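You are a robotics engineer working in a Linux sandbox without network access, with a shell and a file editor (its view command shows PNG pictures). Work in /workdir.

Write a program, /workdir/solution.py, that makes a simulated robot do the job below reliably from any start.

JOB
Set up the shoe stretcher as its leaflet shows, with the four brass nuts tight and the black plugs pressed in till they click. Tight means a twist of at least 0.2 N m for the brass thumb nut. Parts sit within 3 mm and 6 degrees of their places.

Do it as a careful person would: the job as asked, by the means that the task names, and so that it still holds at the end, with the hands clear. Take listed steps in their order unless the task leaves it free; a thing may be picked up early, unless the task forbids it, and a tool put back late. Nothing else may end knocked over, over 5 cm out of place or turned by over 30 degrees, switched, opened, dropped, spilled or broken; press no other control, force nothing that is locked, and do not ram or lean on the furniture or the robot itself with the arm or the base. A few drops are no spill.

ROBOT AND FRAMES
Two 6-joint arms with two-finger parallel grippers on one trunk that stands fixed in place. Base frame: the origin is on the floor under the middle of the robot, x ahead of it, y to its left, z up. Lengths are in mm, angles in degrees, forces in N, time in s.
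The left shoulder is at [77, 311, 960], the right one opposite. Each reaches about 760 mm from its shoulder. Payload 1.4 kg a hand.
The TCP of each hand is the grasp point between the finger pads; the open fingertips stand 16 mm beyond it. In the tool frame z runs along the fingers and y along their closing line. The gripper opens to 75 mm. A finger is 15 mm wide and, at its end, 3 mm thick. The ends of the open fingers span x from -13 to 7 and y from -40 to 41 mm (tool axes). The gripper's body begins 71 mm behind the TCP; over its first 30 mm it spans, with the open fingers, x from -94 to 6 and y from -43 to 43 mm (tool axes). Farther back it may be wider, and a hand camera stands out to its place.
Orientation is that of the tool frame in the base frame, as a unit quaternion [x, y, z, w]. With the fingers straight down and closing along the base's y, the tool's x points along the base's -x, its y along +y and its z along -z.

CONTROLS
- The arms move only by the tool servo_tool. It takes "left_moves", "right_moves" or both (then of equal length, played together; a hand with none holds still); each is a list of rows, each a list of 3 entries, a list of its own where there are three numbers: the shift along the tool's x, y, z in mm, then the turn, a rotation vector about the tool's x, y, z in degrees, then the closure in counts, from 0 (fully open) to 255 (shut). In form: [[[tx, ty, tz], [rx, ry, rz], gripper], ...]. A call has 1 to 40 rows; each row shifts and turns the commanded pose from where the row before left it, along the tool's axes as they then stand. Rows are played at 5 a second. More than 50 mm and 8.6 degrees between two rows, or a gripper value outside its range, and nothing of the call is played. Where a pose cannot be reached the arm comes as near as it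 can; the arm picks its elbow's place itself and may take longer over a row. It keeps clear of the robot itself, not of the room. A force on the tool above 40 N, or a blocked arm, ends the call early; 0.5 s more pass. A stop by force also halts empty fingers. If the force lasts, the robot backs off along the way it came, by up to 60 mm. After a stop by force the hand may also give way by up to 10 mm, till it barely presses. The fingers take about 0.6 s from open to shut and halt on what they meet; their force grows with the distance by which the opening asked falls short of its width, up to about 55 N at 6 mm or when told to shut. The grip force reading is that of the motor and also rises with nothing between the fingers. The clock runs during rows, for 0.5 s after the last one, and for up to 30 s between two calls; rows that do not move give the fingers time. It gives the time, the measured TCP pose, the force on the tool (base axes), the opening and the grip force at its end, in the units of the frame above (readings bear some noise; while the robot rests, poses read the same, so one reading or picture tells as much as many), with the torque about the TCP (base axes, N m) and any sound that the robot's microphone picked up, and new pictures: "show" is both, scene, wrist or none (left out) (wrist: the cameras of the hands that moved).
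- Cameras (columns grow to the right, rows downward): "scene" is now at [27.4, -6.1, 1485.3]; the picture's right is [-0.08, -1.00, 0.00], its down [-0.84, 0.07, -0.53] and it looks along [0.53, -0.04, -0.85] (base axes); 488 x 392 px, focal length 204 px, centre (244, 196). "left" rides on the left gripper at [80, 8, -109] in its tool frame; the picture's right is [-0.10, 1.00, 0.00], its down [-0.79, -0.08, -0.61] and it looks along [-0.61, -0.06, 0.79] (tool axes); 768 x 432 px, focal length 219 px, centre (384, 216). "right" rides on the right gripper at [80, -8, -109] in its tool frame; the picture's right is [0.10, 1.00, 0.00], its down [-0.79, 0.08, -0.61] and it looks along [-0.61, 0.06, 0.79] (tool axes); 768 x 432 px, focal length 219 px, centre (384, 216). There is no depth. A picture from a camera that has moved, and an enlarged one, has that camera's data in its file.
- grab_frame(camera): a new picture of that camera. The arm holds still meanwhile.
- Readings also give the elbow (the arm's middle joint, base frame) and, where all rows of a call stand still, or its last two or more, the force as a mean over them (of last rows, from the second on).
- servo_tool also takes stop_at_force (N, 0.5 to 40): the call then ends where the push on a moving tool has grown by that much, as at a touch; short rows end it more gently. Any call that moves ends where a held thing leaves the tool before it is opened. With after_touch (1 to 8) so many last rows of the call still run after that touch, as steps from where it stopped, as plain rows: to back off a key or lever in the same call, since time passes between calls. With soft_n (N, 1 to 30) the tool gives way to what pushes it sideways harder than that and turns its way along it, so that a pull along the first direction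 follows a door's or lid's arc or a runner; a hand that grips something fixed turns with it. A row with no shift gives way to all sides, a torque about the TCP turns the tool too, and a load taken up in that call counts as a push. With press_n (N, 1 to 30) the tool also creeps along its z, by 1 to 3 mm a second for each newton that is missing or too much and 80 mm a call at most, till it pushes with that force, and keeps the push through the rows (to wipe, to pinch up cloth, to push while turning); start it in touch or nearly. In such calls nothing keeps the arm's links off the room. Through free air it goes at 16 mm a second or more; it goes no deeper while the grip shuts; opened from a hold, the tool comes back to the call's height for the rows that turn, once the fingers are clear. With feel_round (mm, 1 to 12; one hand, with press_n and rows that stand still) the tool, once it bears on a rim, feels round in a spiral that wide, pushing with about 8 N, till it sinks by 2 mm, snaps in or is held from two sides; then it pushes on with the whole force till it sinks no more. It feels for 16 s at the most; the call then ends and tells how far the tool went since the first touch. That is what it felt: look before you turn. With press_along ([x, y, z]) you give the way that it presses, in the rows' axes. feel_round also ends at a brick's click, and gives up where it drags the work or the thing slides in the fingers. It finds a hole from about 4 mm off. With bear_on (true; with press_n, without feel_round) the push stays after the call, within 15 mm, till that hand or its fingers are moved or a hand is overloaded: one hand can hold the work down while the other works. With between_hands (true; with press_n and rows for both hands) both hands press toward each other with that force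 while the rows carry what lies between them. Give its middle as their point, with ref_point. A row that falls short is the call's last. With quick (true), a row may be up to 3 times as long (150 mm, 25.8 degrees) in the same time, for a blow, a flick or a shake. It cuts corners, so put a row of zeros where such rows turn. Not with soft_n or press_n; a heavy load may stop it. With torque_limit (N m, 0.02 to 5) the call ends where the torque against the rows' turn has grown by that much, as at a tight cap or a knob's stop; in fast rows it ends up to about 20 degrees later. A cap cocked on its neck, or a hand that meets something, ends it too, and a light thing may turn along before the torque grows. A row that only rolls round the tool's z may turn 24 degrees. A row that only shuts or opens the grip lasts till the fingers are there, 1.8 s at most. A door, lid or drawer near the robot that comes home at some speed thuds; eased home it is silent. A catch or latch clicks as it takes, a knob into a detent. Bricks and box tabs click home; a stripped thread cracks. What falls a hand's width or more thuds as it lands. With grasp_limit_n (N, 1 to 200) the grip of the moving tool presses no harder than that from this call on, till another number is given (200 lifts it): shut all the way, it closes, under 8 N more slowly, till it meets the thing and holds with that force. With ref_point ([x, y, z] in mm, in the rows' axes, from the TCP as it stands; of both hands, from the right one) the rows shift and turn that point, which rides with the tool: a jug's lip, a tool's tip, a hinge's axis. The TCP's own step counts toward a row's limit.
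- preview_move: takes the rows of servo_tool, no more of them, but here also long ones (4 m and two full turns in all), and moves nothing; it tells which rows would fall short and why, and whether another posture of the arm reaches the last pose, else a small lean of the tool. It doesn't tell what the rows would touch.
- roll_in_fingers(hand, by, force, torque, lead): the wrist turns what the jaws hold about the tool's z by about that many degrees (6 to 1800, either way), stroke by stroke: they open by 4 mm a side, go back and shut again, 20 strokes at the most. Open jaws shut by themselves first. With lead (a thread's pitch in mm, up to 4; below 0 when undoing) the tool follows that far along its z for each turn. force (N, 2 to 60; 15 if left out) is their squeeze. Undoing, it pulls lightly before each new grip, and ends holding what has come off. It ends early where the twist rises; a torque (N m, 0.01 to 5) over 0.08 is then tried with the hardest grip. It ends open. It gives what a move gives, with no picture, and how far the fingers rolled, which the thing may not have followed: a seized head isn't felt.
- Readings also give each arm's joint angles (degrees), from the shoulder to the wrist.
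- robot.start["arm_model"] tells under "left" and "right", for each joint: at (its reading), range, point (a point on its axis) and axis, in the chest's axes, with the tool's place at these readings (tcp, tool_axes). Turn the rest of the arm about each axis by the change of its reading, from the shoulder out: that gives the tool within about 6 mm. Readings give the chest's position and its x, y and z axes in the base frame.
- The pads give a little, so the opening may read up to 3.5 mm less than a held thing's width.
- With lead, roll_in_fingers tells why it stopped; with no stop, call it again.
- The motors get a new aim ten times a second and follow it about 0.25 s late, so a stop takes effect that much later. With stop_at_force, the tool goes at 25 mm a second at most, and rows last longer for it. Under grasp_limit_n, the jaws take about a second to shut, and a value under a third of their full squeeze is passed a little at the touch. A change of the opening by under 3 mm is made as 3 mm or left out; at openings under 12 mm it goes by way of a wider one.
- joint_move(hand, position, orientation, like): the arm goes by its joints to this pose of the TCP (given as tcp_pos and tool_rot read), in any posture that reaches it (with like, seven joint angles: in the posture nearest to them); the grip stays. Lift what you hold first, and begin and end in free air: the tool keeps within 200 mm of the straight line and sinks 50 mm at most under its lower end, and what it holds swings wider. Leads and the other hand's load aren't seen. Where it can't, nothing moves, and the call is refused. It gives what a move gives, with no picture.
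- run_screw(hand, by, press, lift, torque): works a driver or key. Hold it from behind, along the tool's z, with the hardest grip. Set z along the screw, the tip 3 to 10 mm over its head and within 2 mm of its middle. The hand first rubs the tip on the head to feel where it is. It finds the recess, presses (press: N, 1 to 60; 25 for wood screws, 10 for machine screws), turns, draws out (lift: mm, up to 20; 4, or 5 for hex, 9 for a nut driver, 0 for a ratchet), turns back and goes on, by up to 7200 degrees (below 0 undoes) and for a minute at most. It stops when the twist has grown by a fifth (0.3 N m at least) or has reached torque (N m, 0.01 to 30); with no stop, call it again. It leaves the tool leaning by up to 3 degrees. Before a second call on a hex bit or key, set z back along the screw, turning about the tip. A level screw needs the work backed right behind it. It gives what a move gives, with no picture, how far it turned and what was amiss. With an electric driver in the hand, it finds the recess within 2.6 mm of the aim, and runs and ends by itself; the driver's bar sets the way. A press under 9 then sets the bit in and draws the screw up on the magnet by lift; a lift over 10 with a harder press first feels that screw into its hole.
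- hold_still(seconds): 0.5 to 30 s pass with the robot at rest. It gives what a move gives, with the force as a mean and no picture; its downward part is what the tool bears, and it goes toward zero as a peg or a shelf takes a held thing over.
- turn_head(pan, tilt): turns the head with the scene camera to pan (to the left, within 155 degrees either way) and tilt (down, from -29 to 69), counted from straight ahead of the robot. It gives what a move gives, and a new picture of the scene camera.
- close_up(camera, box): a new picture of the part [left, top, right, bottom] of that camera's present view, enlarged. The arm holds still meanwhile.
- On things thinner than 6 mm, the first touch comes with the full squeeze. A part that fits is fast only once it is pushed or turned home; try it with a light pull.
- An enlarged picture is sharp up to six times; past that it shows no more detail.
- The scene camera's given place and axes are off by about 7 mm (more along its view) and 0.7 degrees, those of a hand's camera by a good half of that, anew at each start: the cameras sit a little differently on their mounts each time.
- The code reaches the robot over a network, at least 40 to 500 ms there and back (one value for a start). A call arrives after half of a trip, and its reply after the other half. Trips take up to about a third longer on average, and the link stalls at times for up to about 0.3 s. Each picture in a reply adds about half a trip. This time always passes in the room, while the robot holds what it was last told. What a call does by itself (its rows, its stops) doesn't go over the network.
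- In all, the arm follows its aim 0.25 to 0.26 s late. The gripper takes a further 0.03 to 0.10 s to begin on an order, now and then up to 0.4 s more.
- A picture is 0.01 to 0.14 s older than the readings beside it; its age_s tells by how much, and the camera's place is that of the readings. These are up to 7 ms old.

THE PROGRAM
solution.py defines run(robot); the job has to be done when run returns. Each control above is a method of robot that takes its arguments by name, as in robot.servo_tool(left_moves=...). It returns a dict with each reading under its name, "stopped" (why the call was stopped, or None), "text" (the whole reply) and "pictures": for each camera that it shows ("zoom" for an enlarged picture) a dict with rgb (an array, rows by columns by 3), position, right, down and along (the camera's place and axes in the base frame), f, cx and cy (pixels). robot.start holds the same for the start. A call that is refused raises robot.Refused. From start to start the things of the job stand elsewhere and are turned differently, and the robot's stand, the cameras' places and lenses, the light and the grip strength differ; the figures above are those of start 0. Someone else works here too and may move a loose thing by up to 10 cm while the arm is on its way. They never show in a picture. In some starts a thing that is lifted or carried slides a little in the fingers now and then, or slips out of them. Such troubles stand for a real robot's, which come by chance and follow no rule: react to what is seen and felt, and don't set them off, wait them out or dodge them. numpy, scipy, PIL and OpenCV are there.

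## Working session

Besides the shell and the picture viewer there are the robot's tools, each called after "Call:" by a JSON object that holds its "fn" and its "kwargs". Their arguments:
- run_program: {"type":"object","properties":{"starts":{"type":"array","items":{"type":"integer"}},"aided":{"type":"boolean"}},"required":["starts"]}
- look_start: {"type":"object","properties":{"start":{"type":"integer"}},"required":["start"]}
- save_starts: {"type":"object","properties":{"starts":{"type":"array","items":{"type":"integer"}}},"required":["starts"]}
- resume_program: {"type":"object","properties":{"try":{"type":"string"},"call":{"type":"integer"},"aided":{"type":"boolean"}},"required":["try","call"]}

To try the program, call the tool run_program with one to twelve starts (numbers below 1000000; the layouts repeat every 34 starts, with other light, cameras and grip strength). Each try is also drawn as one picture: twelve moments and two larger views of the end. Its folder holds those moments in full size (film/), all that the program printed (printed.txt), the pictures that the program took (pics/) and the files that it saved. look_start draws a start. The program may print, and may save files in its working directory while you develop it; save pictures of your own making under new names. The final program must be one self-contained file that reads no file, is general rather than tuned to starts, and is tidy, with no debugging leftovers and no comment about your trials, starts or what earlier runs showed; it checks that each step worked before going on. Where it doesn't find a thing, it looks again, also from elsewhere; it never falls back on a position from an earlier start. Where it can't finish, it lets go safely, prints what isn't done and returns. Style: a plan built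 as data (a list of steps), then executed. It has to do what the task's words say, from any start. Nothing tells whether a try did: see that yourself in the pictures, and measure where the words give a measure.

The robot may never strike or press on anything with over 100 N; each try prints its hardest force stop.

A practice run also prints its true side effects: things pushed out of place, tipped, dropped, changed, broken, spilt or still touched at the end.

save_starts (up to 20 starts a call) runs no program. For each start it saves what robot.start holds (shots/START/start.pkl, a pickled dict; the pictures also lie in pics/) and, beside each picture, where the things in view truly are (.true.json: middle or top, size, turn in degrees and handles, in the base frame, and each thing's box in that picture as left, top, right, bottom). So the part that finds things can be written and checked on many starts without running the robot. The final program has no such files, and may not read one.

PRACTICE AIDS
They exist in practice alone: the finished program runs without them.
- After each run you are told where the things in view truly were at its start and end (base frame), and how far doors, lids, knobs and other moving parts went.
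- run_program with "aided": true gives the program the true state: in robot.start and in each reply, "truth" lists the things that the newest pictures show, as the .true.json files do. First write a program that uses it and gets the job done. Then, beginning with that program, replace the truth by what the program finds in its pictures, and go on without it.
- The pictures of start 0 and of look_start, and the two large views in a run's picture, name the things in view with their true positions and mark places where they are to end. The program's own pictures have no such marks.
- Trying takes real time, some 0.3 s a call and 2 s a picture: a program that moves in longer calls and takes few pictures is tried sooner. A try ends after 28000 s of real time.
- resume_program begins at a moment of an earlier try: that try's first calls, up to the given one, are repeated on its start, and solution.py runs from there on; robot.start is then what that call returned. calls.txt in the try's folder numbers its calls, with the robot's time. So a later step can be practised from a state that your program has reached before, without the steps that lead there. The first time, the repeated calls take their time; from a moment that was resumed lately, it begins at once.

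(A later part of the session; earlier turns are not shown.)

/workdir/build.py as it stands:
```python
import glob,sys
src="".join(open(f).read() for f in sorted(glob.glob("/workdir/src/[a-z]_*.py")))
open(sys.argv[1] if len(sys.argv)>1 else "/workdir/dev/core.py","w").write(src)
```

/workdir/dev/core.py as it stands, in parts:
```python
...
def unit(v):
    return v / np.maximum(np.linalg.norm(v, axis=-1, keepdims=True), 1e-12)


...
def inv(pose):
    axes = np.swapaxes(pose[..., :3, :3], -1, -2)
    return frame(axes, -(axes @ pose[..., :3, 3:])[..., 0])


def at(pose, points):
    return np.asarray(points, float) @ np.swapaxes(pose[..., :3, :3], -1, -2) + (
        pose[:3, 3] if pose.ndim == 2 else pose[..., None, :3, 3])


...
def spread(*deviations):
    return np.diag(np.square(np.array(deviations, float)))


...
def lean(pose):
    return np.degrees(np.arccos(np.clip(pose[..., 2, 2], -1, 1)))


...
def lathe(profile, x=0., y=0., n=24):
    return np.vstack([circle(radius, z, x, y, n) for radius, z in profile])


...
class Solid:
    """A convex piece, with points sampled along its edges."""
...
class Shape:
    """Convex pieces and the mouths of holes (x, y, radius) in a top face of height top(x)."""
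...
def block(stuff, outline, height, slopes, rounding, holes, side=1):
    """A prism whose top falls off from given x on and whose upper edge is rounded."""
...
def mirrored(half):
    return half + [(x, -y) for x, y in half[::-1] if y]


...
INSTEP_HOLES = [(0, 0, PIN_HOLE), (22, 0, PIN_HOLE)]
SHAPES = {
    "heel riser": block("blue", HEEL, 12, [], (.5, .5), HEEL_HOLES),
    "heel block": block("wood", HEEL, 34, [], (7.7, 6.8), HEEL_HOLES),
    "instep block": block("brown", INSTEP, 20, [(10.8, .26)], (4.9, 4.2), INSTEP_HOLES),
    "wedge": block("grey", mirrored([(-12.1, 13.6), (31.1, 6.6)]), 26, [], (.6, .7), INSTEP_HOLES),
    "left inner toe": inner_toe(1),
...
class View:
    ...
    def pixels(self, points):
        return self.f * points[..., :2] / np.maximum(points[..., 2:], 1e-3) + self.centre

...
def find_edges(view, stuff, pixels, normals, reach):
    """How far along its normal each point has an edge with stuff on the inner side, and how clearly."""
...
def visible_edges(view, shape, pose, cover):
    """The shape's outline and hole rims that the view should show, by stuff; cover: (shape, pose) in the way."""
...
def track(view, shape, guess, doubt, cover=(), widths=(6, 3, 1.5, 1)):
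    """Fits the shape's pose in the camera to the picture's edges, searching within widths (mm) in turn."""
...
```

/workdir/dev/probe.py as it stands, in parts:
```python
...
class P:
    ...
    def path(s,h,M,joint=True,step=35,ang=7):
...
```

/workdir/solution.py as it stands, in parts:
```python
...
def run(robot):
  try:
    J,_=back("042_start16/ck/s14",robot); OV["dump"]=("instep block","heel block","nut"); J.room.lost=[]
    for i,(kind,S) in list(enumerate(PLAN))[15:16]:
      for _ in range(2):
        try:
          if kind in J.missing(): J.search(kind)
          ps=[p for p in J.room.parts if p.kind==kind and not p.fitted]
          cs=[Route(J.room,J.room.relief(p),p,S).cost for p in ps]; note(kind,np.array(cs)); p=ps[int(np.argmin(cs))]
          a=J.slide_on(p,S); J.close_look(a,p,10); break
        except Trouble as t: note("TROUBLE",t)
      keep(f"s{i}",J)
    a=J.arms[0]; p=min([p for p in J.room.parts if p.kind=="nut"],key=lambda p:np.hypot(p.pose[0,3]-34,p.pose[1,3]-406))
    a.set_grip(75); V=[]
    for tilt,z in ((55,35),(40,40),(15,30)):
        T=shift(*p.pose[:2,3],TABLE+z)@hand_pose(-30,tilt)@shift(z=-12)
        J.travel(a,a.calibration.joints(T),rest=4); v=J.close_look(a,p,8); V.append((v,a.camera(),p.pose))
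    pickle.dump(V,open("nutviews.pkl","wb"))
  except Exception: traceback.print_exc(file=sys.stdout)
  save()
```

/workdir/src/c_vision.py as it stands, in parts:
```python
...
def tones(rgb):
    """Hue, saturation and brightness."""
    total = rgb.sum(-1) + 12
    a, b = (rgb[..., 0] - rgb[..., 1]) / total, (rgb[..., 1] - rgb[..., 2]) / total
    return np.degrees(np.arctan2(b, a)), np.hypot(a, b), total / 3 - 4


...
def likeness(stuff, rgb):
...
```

View /workdir/v/n.png

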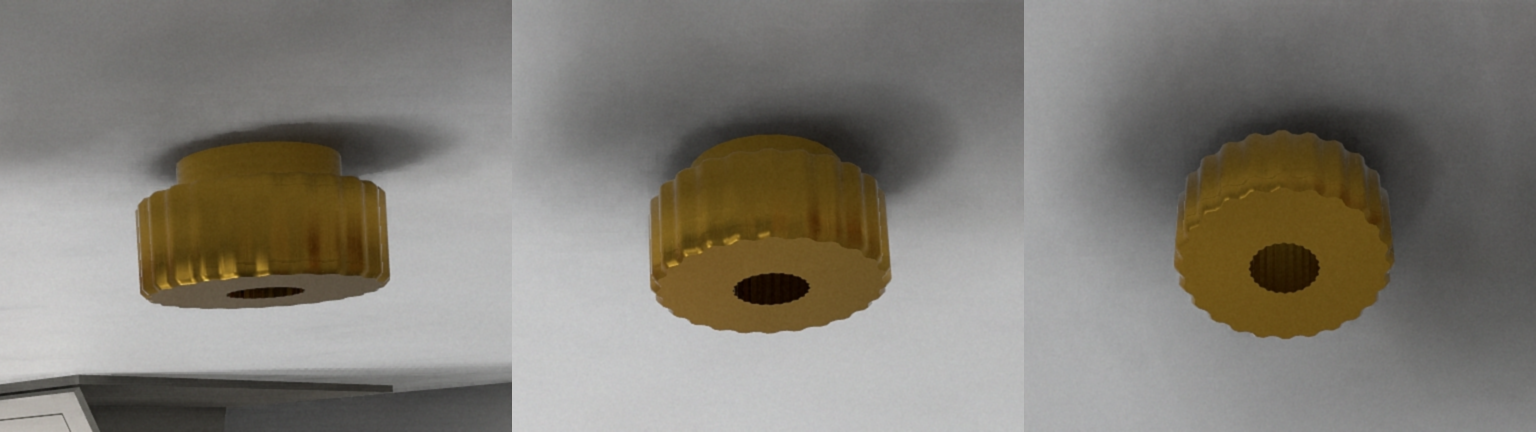

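```bash
cd /workdir; cat > dev/refit.py <<'E'
import sys,pickle,glob; sys.path.insert(0,'/workdir/dev')
from core import *
from scipy.optimize import minimize
np.set_printoptions(precision=2,suppress=True,linewidth=200)
def load(kind,runs):
    V=[]
    for r in runs:
        for f in sorted(glob.glob(f'/workdir/runs/{r}/views/*.pkl')):
            k,v,pose,cover,share=pickle.load(open(f,'rb'))
            if k==kind and share>.6: v.rgb=v.rgb.astype(np.float32); V.append([v,pose,cover])
    return V
def score(shape,V,update=False,doubt=spread(3,3,3,3,3,3)):
    out=[]
    for e in V:
        v,pose,cover=e
        f=track(v,shape,pose,doubt,cover,(1.5,1))
        st,pts,al,o,ln=visible_edges(v,shape,f.pose,cover); seen=at(f.pose,pts)
        n=np.cross(seen,al@f.pose[:3,:3].T); n=unit(n[:,:2]*np.sign((n*(o@f.pose[:3,:3].T)).sum(1))[:,None]); sc=v.f/seen[:,2]
        c=np.zeros(len(pts)); ln=ln*np.linalg.norm(np.cross(unit(seen),al@f.pose[:3,:3].T),axis=1)
        for s in np.unique(st):
            k=st==s; off,g=find_edges(v,s,v.pixels(seen[k]),n[k],int(max(2,1.5*np.median(sc))))
            c[k]=np.where(g>.3,np.log1p((off/sc[k]/.2)**2),3)
        out.append(((c*ln).sum()/ln.sum(),f.share))
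        if update: e[1]=f.pose
    return np.array(out)
def fit(make,x0,V,steps,n=4):
    x=np.array(x0,float); best=score(make(x),V,True)[:,0].mean(); print('start',best)
    steps=np.array(steps,float)
    for it in range(n):
        for i in range(len(x)):
            for s in (1,-1):
                moved=False
                for _ in range(6):
                    y=x.copy(); y[i]+=s*steps[i]; c=score(make(y),V)[:,0].mean()
                    if c<best-1e-4: x,best,moved=y,c,True
                    else: break
                if moved: break
        best=score(make(x),V,True)[:,0].mean(); steps*=.6; print(best,x)
    print(score(make(x),V).T); return x
E
cat > dev/t10.py <<'E'
from refit import *
N=pickle.load(open('/workdir/runs/043_start16/nutviews.pkl','rb'))
def nut(x): return Shape([Solid(lathe([(x[0],x[1]),(x[0],14-x[4]),(x[0]-x[4],14)]),"brass",1.5),Solid(lathe([(x[2],0),(x[2],x[1]+.5)]),"brass",1.5)],[(0,0,x[3])],lambda x:14+0*x)
x0=[12.9,5,9,4.1,.3]; V=[]
for v,c,p in N:
    f=track(v,nut(x0),inv(c)@p,spread(6,6,2,.4,.4,.01),(),(12,8,5,3,1.5,1,1)); V.append([v,f.pose,()]); print(f.share,f.holes,(c@f.pose)[:3,3])
x=fit(nut,x0,V,[.2,.3,.3,.15,.2])
for (v,c,p),e in zip(N,V): print((c@e[1])[:3,3],lean(c@e[1]))
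V=load('instep block',['042_start16']); print(len(V)); V=V[::2]
def cut(stuff,outline,height,start,slope,rounding,holes):
    top=lambda x: height-slope*np.maximum(0,x-start)
    pts=block(stuff,outline,height,[],rounding,holes).points
    hull=ConvexHull(pts); e=np.vstack([hull.simplices[:,[0,1]],hull.simplices[:,[1,2]],hull.simplices[:,[0,2]]])
    d=pts[:,2]-(height-slope*(pts[:,0]-start)); e=e[d[e[:,0]]*d[e[:,1]]<0]
    t=(d[e[:,0]]/(d[e[:,0]]-d[e[:,1]]))[:,None]
    return Shape([Solid(np.vstack([pts[d<=0],pts[e[:,0]]*(1-t)+pts[e[:,1]]*t]),stuff)],holes,top)
H=np.array([(-18.3, 0), (-17.6, 11.6), (-14.3, 20.9), (-9, 27.1), (-1.4, 29), (12, 28.8), (21.8, 28),(35.7, 25.2), (42.4, 18.3), (45.6, 8.4), (46, 0)])
U=unit(H-(12,0))
def ins(x): return cut("brown",mirrored([tuple(p) for p in H+U*x[4:,None]]),20,x[0],x[1],x[2:4],INSTEP_HOLES)
print(score(SHAPES['instep block'],V).T)
x=fit(ins,[10.8,.26,6,5.5]+[0]*11,V,[1.5,.02,1,1]+[.4]*11,3); print((H+U*x[4:,None]).round(1).tolist())
E
cd dev; timeout 550 python3 t10.py
```

```text
0.504615297754934 0.0 [ 40.79 403.54 -17.96]
0.7102673766468807 0.0 [ 34.34 406.22 -16.02]
0.8058100784054388 0.0 [ 35.76 406.37 -16.11]
start 1.4487712706236024
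1.239334902615578 [13.9  5.   9.   4.1  0.3]
1.2274336741283711 [13.78  5.    9.    4.1   0.42]
1.2098480851578908 [13.85  4.89  9.    4.1   0.42]
1.2228602142643703 [13.85  4.89  9.    4.1   0.42]
[[1.47 1.1  1.11]
 [0.61 0.78 0.85]]
[ 43.46 401.2  -18.8 ] 0.383467471582432
[ 38.55 403.83 -18.57] 1.8609066101742908
[ 40.13 403.56 -21.65] 1.6119934713883564
12
[[0.66 0.86 1.51 0.68 0.65 0.65]
 [1.   0.9  0.62 0.97 0.97 0.97]]
start 0.9394712377130606
0.6478202311400535 [15.3   0.28  7.    5.5   0.   -0.4   0.   -0.4   0.4   0.    0.   -1.2  -0.4   0.    0.  ]
0.6147060508416685 [14.4   0.29  7.6   5.5   0.   -0.16  0.   -0.4   0.4   0.    0.24 -1.2  -0.16  0.    0.  ]
0.5982980877667282 [14.94  0.29  7.96  5.5   0.   -0.16  0.   -0.4   0.26  0.14  0.1  -1.2  -0.3   0.    0.14]
[[0.37 0.67 1.33 0.41 0.41 0.41]
 [0.99 0.92 0.63 0.99 0.99 1.  ]]
[[-18.3, 0.0], [-17.5, 11.5], [-14.3, 20.9], [-8.8, 26.8], [-1.5, 29.2], [12.0, 28.9], [21.8, 28.1], [34.9, 24.3], [42.1, 18.1], [45.6, 8.4], [46.1, 0.0]]
```

```bash
cd /workdir; sed -i 's/        test = keep \& (owner != i)$/        test = keep \& (owner != i) \& (stuffs != "hole")/' src/c_vision.py; python3 build.py; cat > dev/t10.py <<'E'
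from refit import *
N=pickle.load(open('/workdir/runs/043_start16/nutviews.pkl','rb'))
def nut(x): return Shape([Solid(lathe([(x[0],x[1]),(x[0],14-x[4]),(x[0]-x[4],14)]),"brass",1.5),Solid(lathe([(x[2],0),(x[2],x[1]+.5)]),"brass",1.5)],[(0,0,x[3])],lambda x:14+0*x)
x0=[12.9,5,9,4.1,.3]; V=[]; ims=[]
for v,c,p in N:
    f=track(v,nut(x0),inv(c)@p,spread(6,6,2,.4,.4,.01),(),(12,8,5,3,1.5,1,1)); V.append([v,f.pose,()]); print(f.share,f.holes,(c@f.pose)[:3,3])
    im=np.uint8(np.clip(v.rgb[...,::-1]*1.3,0,255)).copy()
    for u in v.pixels(at(f.pose,visible_edges(v,nut(x0),f.pose,())[1])).round().astype(int): im[u[1]:u[1]+2,u[0]:u[0]+2]=(0,255,0)
    h,s,b=tones(v.rgb)
    ims.append(np.vstack([im[90:370,200:570],cv2.cvtColor(np.uint8(255*likeness('brass',v.rgb)),8)[90:370,200:570]]))
    print([(int(h[r,384-60]),round(float(s[r,384-60]),2)) for r in range(150,330,12)])
cv2.imwrite('/workdir/v/n.png',np.hstack(ims))
E
cd dev; python3 t10.py
```

```text
0.504615297754934 0.0 [ 40.79 403.54 -17.96]
[(58, 0.05), (65, 0.26), (67, 0.28), (65, 0.27), (66, 0.28), (67, 0.29), (65, 0.28), (64, 0.27), (64, 0.27), (65, 0.31), (65, 0.28), (63, 0.2), (59, 0.08), (55, 0.07), (174, 0.0)]
0.779793151606546 1.0 [ 34.2  406.43 -15.89]
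[(66, 0.2), (68, 0.27), (66, 0.28), (65, 0.28), (65, 0.28), (67, 0.29), (65, 0.27), (66, 0.28), (66, 0.21), (59, 0.23), (61, 0.22), (57, 0.21), (59, 0.21), (61, 0.21), (60, 0.2)]
0.8944019162888318 1.0 [ 34.81 406.94 -15.16]
[(53, 0.04), (61, 0.14), (63, 0.22), (65, 0.26), (66, 0.26), (65, 0.28), (65, 0.28), (65, 0.29), (64, 0.28), (66, 0.28), (64, 0.28), (64, 0.28), (65, 0.28), (67, 0.28), (64, 0.28)]
```

View /workdir/v/n.png

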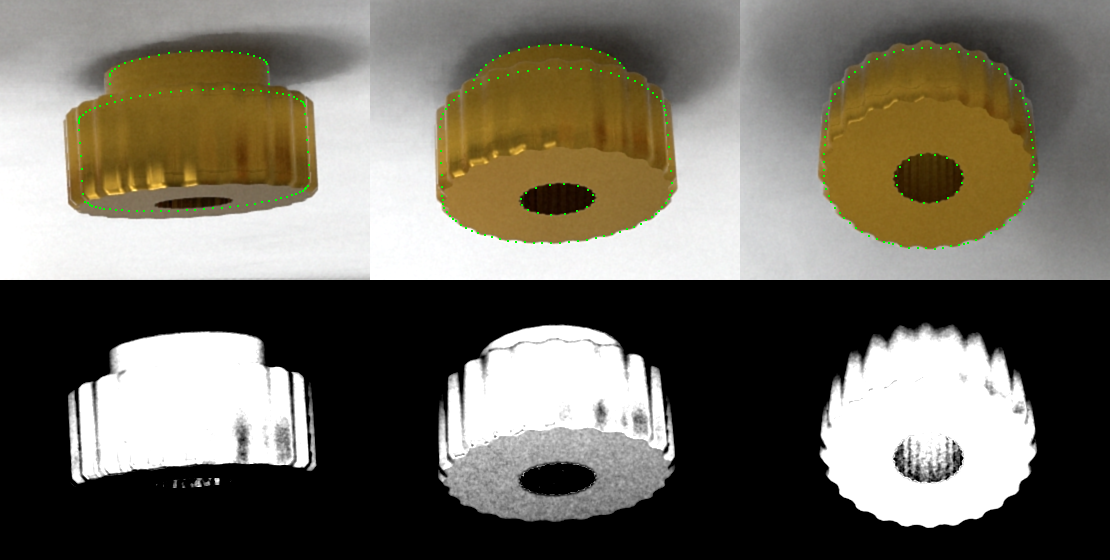

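```bash
cd /workdir && wc -l src/*.py dev/lab.py
```

```text
  150 src/a_geometry.py
  111 src/b_shapes.py
  140 src/c_vision.py
  317 src/d_arm.py
  161 src/e_search.py
  129 src/f_room.py
  196 src/g_plans.py
  177 src/h_job.py
  277 src/i_hands.py
   21 src/z_plan.py
   39 dev/lab.py
 1718 total
```

```bash
cd /workdir && cat src/a_geometry.py src/b_shapes.py
```

```text
import cv2
import numpy as np
from scipy import ndimage
from scipy.spatial import ConvexHull
from scipy.spatial.transform import Rotation

# ---------------------------------------------------------------- geometry
# Poses are 4 x 4 matrices (or stacks of them); mm and degrees throughout.


def unit(v):
    return v / np.maximum(np.linalg.norm(v, axis=-1, keepdims=True), 1e-12)


def ramp(x, zero, one):
    return np.clip((x - zero) / (one - zero), 0, 1)


def wrap(angle):
    return (angle + 180) % 360 - 180


def shift(x=0., y=0., z=0.):
    pose = np.zeros(np.broadcast(x, y, z).shape + (4, 4)) + np.eye(4)
    pose[..., 0, 3], pose[..., 1, 3], pose[..., 2, 3] = x, y, z
    return pose


def turn(axis, angle):
    i, j = {"x": (1, 2), "y": (2, 0), "z": (0, 1)}[axis]
    c, s = np.cos(np.radians(angle)), np.sin(np.radians(angle))
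    pose = np.zeros(np.shape(angle) + (4, 4)) + np.eye(4)
    pose[..., i, i], pose[..., i, j], pose[..., j, i], pose[..., j, j] = c, -s, s, c
    return pose


def frame(axes, origin):
    pose = np.zeros(np.shape(axes)[:-2] + (4, 4)) + np.eye(4)
    pose[..., :3, :3], pose[..., :3, 3] = axes, origin
    return pose


def inv(pose):
    axes = np.swapaxes(pose[..., :3, :3], -1, -2)
    return frame(axes, -(axes @ pose[..., :3, 3:])[..., 0])


def at(pose, points):
    return np.asarray(points, float) @ np.swapaxes(pose[..., :3, :3], -1, -2) + (
        pose[:3, 3] if pose.ndim == 2 else pose[..., None, :3, 3])


def twist(six):
    """The pose with this shift and rotation vector."""
    six = np.asarray(six, float)
    axes = Rotation.from_rotvec(six[..., 3:].reshape(-1, 3), degrees=True).as_matrix()
    return frame(axes.reshape(six.shape[:-1] + (3, 3)), six[..., :3])


def untwist(pose):
    vector = Rotation.from_matrix(pose[..., :3, :3].reshape(-1, 3, 3)).as_rotvec(degrees=True)
    return np.concatenate([pose[..., :3, 3], vector.reshape(pose.shape[:-2] + (3,))], -1)


def spread(*deviations):
    return np.diag(np.square(np.array(deviations, float)))


def carried(covariance, pose):
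    """The covariance of a small twist of a frame, as felt by a frame at pose in it."""
    axes, (x, y, z) = pose[:3, :3].T, np.radians(pose[:3, 3])
    lever = np.array([[0, z, -y], [-z, 0, x], [y, -x, 0]])
    carry = np.block([[axes, axes @ lever], [np.zeros((3, 3)), axes]])
    return carry @ covariance @ carry.T


def heading(pose):
    return np.degrees(np.arctan2(pose[..., 1, 0], pose[..., 0, 0]))


def lean(pose):
    return np.degrees(np.arccos(np.clip(pose[..., 2, 2], -1, 1)))


def circle(radius, z, x=0., y=0., n=24):
    a = np.arange(n) * 2 * np.pi / n
    return np.c_[x + radius * np.cos(a), y + radius * np.sin(a), np.full(n, float(z))]


def lathe(profile, x=0., y=0., n=24):
    return np.vstack([circle(radius, z, x, y, n) for radius, z in profile])


def box(xs, ys, zs):
    return np.array([(x, y, z) for x in xs for y in ys for z in zs], float)


class Solid:
    """A convex piece, with points sampled along its edges."""

    def __init__(self, points, stuff=None, step=2.):
        hull = ConvexHull(points)
        self.stuff, self.points = stuff, hull.points[hull.vertices]
        self.planes = hull.equations[np.unique(hull.equations.round(4), axis=0, return_index=True)[1]]
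        self.centre = (self.points.min(0) + self.points.max(0)) / 2
        self.radius = np.linalg.norm(self.points - self.centre, axis=1).max()
        face, k = np.nonzero(hull.neighbors > np.arange(len(hull.neighbors))[:, None])
        one, two = hull.equations[face, :3], hull.equations[hull.neighbors[face, k], :3]
        a, b = (hull.points[hull.simplices[face, (k + i) % 3]] for i in (1, 2))
        length = np.linalg.norm(b - a, axis=1)
        count = np.ceil(length / step).astype(int) * ((one * two).sum(1) < 1 - 1e-7)
        edge = np.repeat(np.arange(len(a)), count)
        part = (np.arange(len(edge)) - np.repeat(np.cumsum(count) - count, count) + .5) / count[edge]
        self.samples = a[edge] + part[:, None] * (b - a)[edge]
        self.along, self.length = unit(b - a)[edge], length[edge] / count[edge]
        self.one, self.two = one[edge], two[edge]

    def outline(self, eye):
        """Points, directions, outward directions and lengths of the outline as seen from eye."""
        ray = eye - self.samples
        k = ((self.one * ray).sum(1) > 0) != ((self.two * ray).sum(1) > 0)
        return self.samples[k], self.along[k], (self.one + self.two)[k], self.length[k]

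    def hides(self, eye, points, grow):
        ray = points - eye
        t = np.clip(((self.centre - eye) * ray).sum(1) / (ray * ray).sum(1), 0, 1)
        near = np.linalg.norm(eye + t[:, None] * ray - self.centre, axis=1) < self.radius + grow
        if near.any():
            rate = ray[near] @ self.planes[:, :3].T
            rate[np.abs(rate) < 1e-9] = 1e-9
            t = (grow - self.planes[:, :3] @ eye - self.planes[:, 3]) / rate
            near[near] = np.where(rate < 0, t, 0).max(1) < np.minimum(np.where(rate > 0, t, 1).min(1), 1)
        return near


class Shape:
    """Convex pieces and the mouths of holes (x, y, radius) in a top face of height top(x)."""

    def __init__(self, solids, holes=(), top=None):
        self.solids, self.holes = solids, np.array(holes, float).reshape(-1, 3)
        self.points = np.vstack([solid.points for solid in solids])
        self.centre = (self.points.min(0) + self.points.max(0)) / 2
        self.radius = np.linalg.norm(self.points - self.centre, axis=1).max()
        self.top, self.rims = top, []
        for x, y, radius in holes:
            rim, out = circle(radius, 0, x, y, 16), circle(1, 0, n=16)
            rim[:, 2] = top(rim[:, 0])
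            out[:, 2] = top(rim[:, 0] + out[:, 0]) - rim[:, 2]
            along = unit(np.roll(rim, -1, 0) - np.roll(rim, 1, 0))
            self.rims.append((rim, along, out, np.full(16, radius * np.pi / 8)))


# ---------------------------------------------------------------- the kit
# The world frame is the base plate's: origin in the middle of its top, x away from the robot.
# A wooden or metal part has its origin at the foot of its rear hole and x toward its toe.

TABLE = -17.
PIN_HOLE, PLUG_HOLE = 4.45, 3.35
STRETCHER = 66.
HEEL_POST, INSTEP_POST, POST_TOP = -108., -8., 62.
DOWEL_TOP, PIN_TOP = 38.6, 16.6
INNER_PIN, OUTER_PIN = (-3., 39.), (-3., 95.)


def block(stuff, outline, height, slopes, rounding, holes, side=1):
    """A prism whose top falls off from given x on and whose upper edge is rounded."""
    def top(x):
        return height - sum(slope * np.maximum(0, x - start) for start, slope in slopes) + 0 * x

    rim = np.array(outline, float)
    ahead = unit(np.roll(rim, -1, 0) - rim)
    behind = np.roll(ahead, 1, 0)
    out = (ahead + behind)[:, ::-1] * (-1, 1) / (1 + (ahead * behind).sum(1))[:, None]
    out /= np.maximum(1, np.linalg.norm(out, axis=1, keepdims=True) / 1.5)
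    layers = [np.c_[rim, 0 * rim[:, 0]]]
    for inset, drop in ((0, 1), (.3, .3), (1, 0)) if rounding[0] > 1 else ((0, 1), (1, 0)):
        ring = rim - inset * rounding[0] * out
        layers.append(np.c_[ring, top(ring[:, 0]) - drop * rounding[1]])
    return Shape([Solid(np.vstack(layers) * (1, side, 1), stuff)], [(x, side * y, r) for x, y, r in holes], top)


def mirrored(half):
    return half + [(x, -y) for x, y in half[::-1] if y]


def outer_toe(side):
    outline = [(-17.3, 2), (-14.2, 11.8), (.1, 14.2), (21, 17.5), (35.5, 18.8), (50.2, 18.4), (66.5, 16),
               (78.2, 12.9), (89.9, 8.7), (100.5, 3.7), (110.8, -2.3), (123.1, -12), (129.4, -22),
               (128.6, -26.8), (101.2, -27.4), (74.4, -26.8), (59.8, -25.3), (47.1, -23.3), (19.4, -18.4),
               (-.8, -13.8), (-13.3, -7.6)]
    holes = [(0, 0, PIN_HOLE), (95, -11, PIN_HOLE), (59.3, 0, PLUG_HOLE)]
    return block("wood", outline, 26, [(70, .08), (104, .12)], (4.6, 3.1), holes, side)


def inner_toe(side):
    outline = [(-17.2, 1), (-14.5, 6.8), (-1.1, 12.1), (19.1, 17), (46.2, 21.3), (62.7, 23.6), (75.9, 24.2),
               (100, 24.5), (123.1, 24), (135.2, 22.7), (136.2, 7.7), (128.2, -3), (117, -9.4), (106, -13.7),
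               (92.6, -15.9), (79.8, -17), (69, -17.2), (54.5, -17.3), (37.8, -16.5), (9.3, -12.9), (-14.6, -9)]
    holes = [(0, 0, PIN_HOLE), (101, 5, PIN_HOLE), (67.2, .7, PLUG_HOLE)]
    return block("wood", outline, 26, [(76, .09), (92, .1)], (3.7, 2.8), holes, side)


HEEL = mirrored([(-26.1, 0), (-25.1, 9.6), (-22.3, 17), (-17.1, 22.8), (-9.4, 26.3), (0, 28.2), (11, 29),
                 (28.6, 28.9), (42.7, 28.3), (45.5, 16), (46, 0)])
INSTEP = mirrored([(-18.3, 0), (-17.6, 11.6), (-14.3, 20.9), (-9, 27.1), (-1.4, 29), (12, 28.8), (21.8, 28),
                   (35.7, 25.2), (42.4, 18.3), (45.6, 8.4), (46, 0)])
HEEL_HOLES = [(0, 0, PIN_HOLE), (24, 0, PIN_HOLE)]
INSTEP_HOLES = [(0, 0, PIN_HOLE), (22, 0, PIN_HOLE)]

SHAPES = {
    "heel riser": block("blue", HEEL, 12, [], (.5, .5), HEEL_HOLES),
    "heel block": block("wood", HEEL, 34, [], (7.7, 6.8), HEEL_HOLES),
    "instep block": block("brown", INSTEP, 20, [(10.8, .26)], (4.9, 4.2), INSTEP_HOLES),
    "wedge": block("grey", mirrored([(-12.1, 13.6), (31.1, 6.6)]), 26, [], (.6, .7), INSTEP_HOLES),
    "left inner toe": inner_toe(1),
    "right inner toe": inner_toe(-1),
    "left outer toe": outer_toe(1),
    "right outer toe": outer_toe(-1),
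    # The plug's origin is under its head, the nut's in its lower face.
    "plug": Shape([Solid(lathe([(9, 0), (9, 7.8), (7.1, 11.2), (3.3, 12.7), (.5, 13)]), "black", 1.5),
                   Solid(lathe([(3, 0), (3, -8), (1.9, -9.1)], n=12), "black", 1.5)]),
    "nut": Shape([Solid(lathe([(13.2, 5), (13.2, 14)]), "brass")], [(0, 0, 4.2)], lambda x: 14 + 0 * x),
}

PINS = [(x, side * y, top) for side in (1, -1) for x, y, top in (
    (HEEL_POST, STRETCHER, POST_TOP), (HEEL_POST + 24, STRETCHER, DOWEL_TOP),
    (INSTEP_POST, STRETCHER, POST_TOP), (INSTEP_POST + 22, STRETCHER, DOWEL_TOP),
    (*INNER_PIN, PIN_TOP), (98, 44, PIN_TOP), (*OUTER_PIN, PIN_TOP), (92, 84, PIN_TOP))]


def base_plate():
    slab = [lathe([(15, TABLE), (15, -.7), (14.3, 0)], x, y, 16) for x in (-135, 135) for y in (-110, 110)]
    tips = [lathe([(4, top - 15)] * (top == POST_TOP) + [(3.9, top - 1.55), (3.1, top)], x, y, 16)
            for x, y, top in PINS]
    return Shape([Solid(np.vstack(slab), "red", 4)] + [Solid(tip, "steel") for tip in tips])


PLATE = base_plate()
FITTINGS = Shape([Solid(lathe([(4, 0), (4, top)], x, y, 8)) for x, y, top in PINS]
                 + [Solid(box((-58, -26), (y - 6, y + 6), (0, 12))) for y in (STRETCHER, -STRETCHER)]
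                 + [Solid(lathe([(6, 0), (6, 4)], x, 0, 8)) for x in (-135, 135)])


def finger(side, gap):
    """The tip, the root and the rear wing of a finger, from sections (z, x from, x to, inside, outside)."""
    pieces = ([(16, -2.8, 5, .5, 2.2), (14.8, -4.9, 6, .1, 2.8), (4, -14.4, 6, 0, 5.3), (-13, -29.8, 5.9, .8, 7.9)],
              [(-13, -29.8, 5.9, .8, 7.9), (-33, -49, 6, 1.8, 16), (-55, -70, 6, 3, 24), (-66, -70, 6, 3, 24)],
              [(-42, -66, -50, 2, 19), (-52, -94, -50, 3, 24), (-66, -94, -50, 3, 24)])
    return [np.vstack([box((a, b), side * (gap / 2 + np.array([inside, outside])), (z,))
                       for z, a, b, inside, outside in piece]) for piece in pieces]


PALM = box((-94, 6.5), (-42, 42), (-56, -86))


def hand_shape(gap):
    return Shape([Solid(piece) for side in (1, -1) for piece in finger(side, gap)] + [Solid(PALM)])


def fingers_shape(gap):
    return Shape([Solid(piece, "black") for side in (1, -1) for piece in finger(side, gap)[:2]])
```

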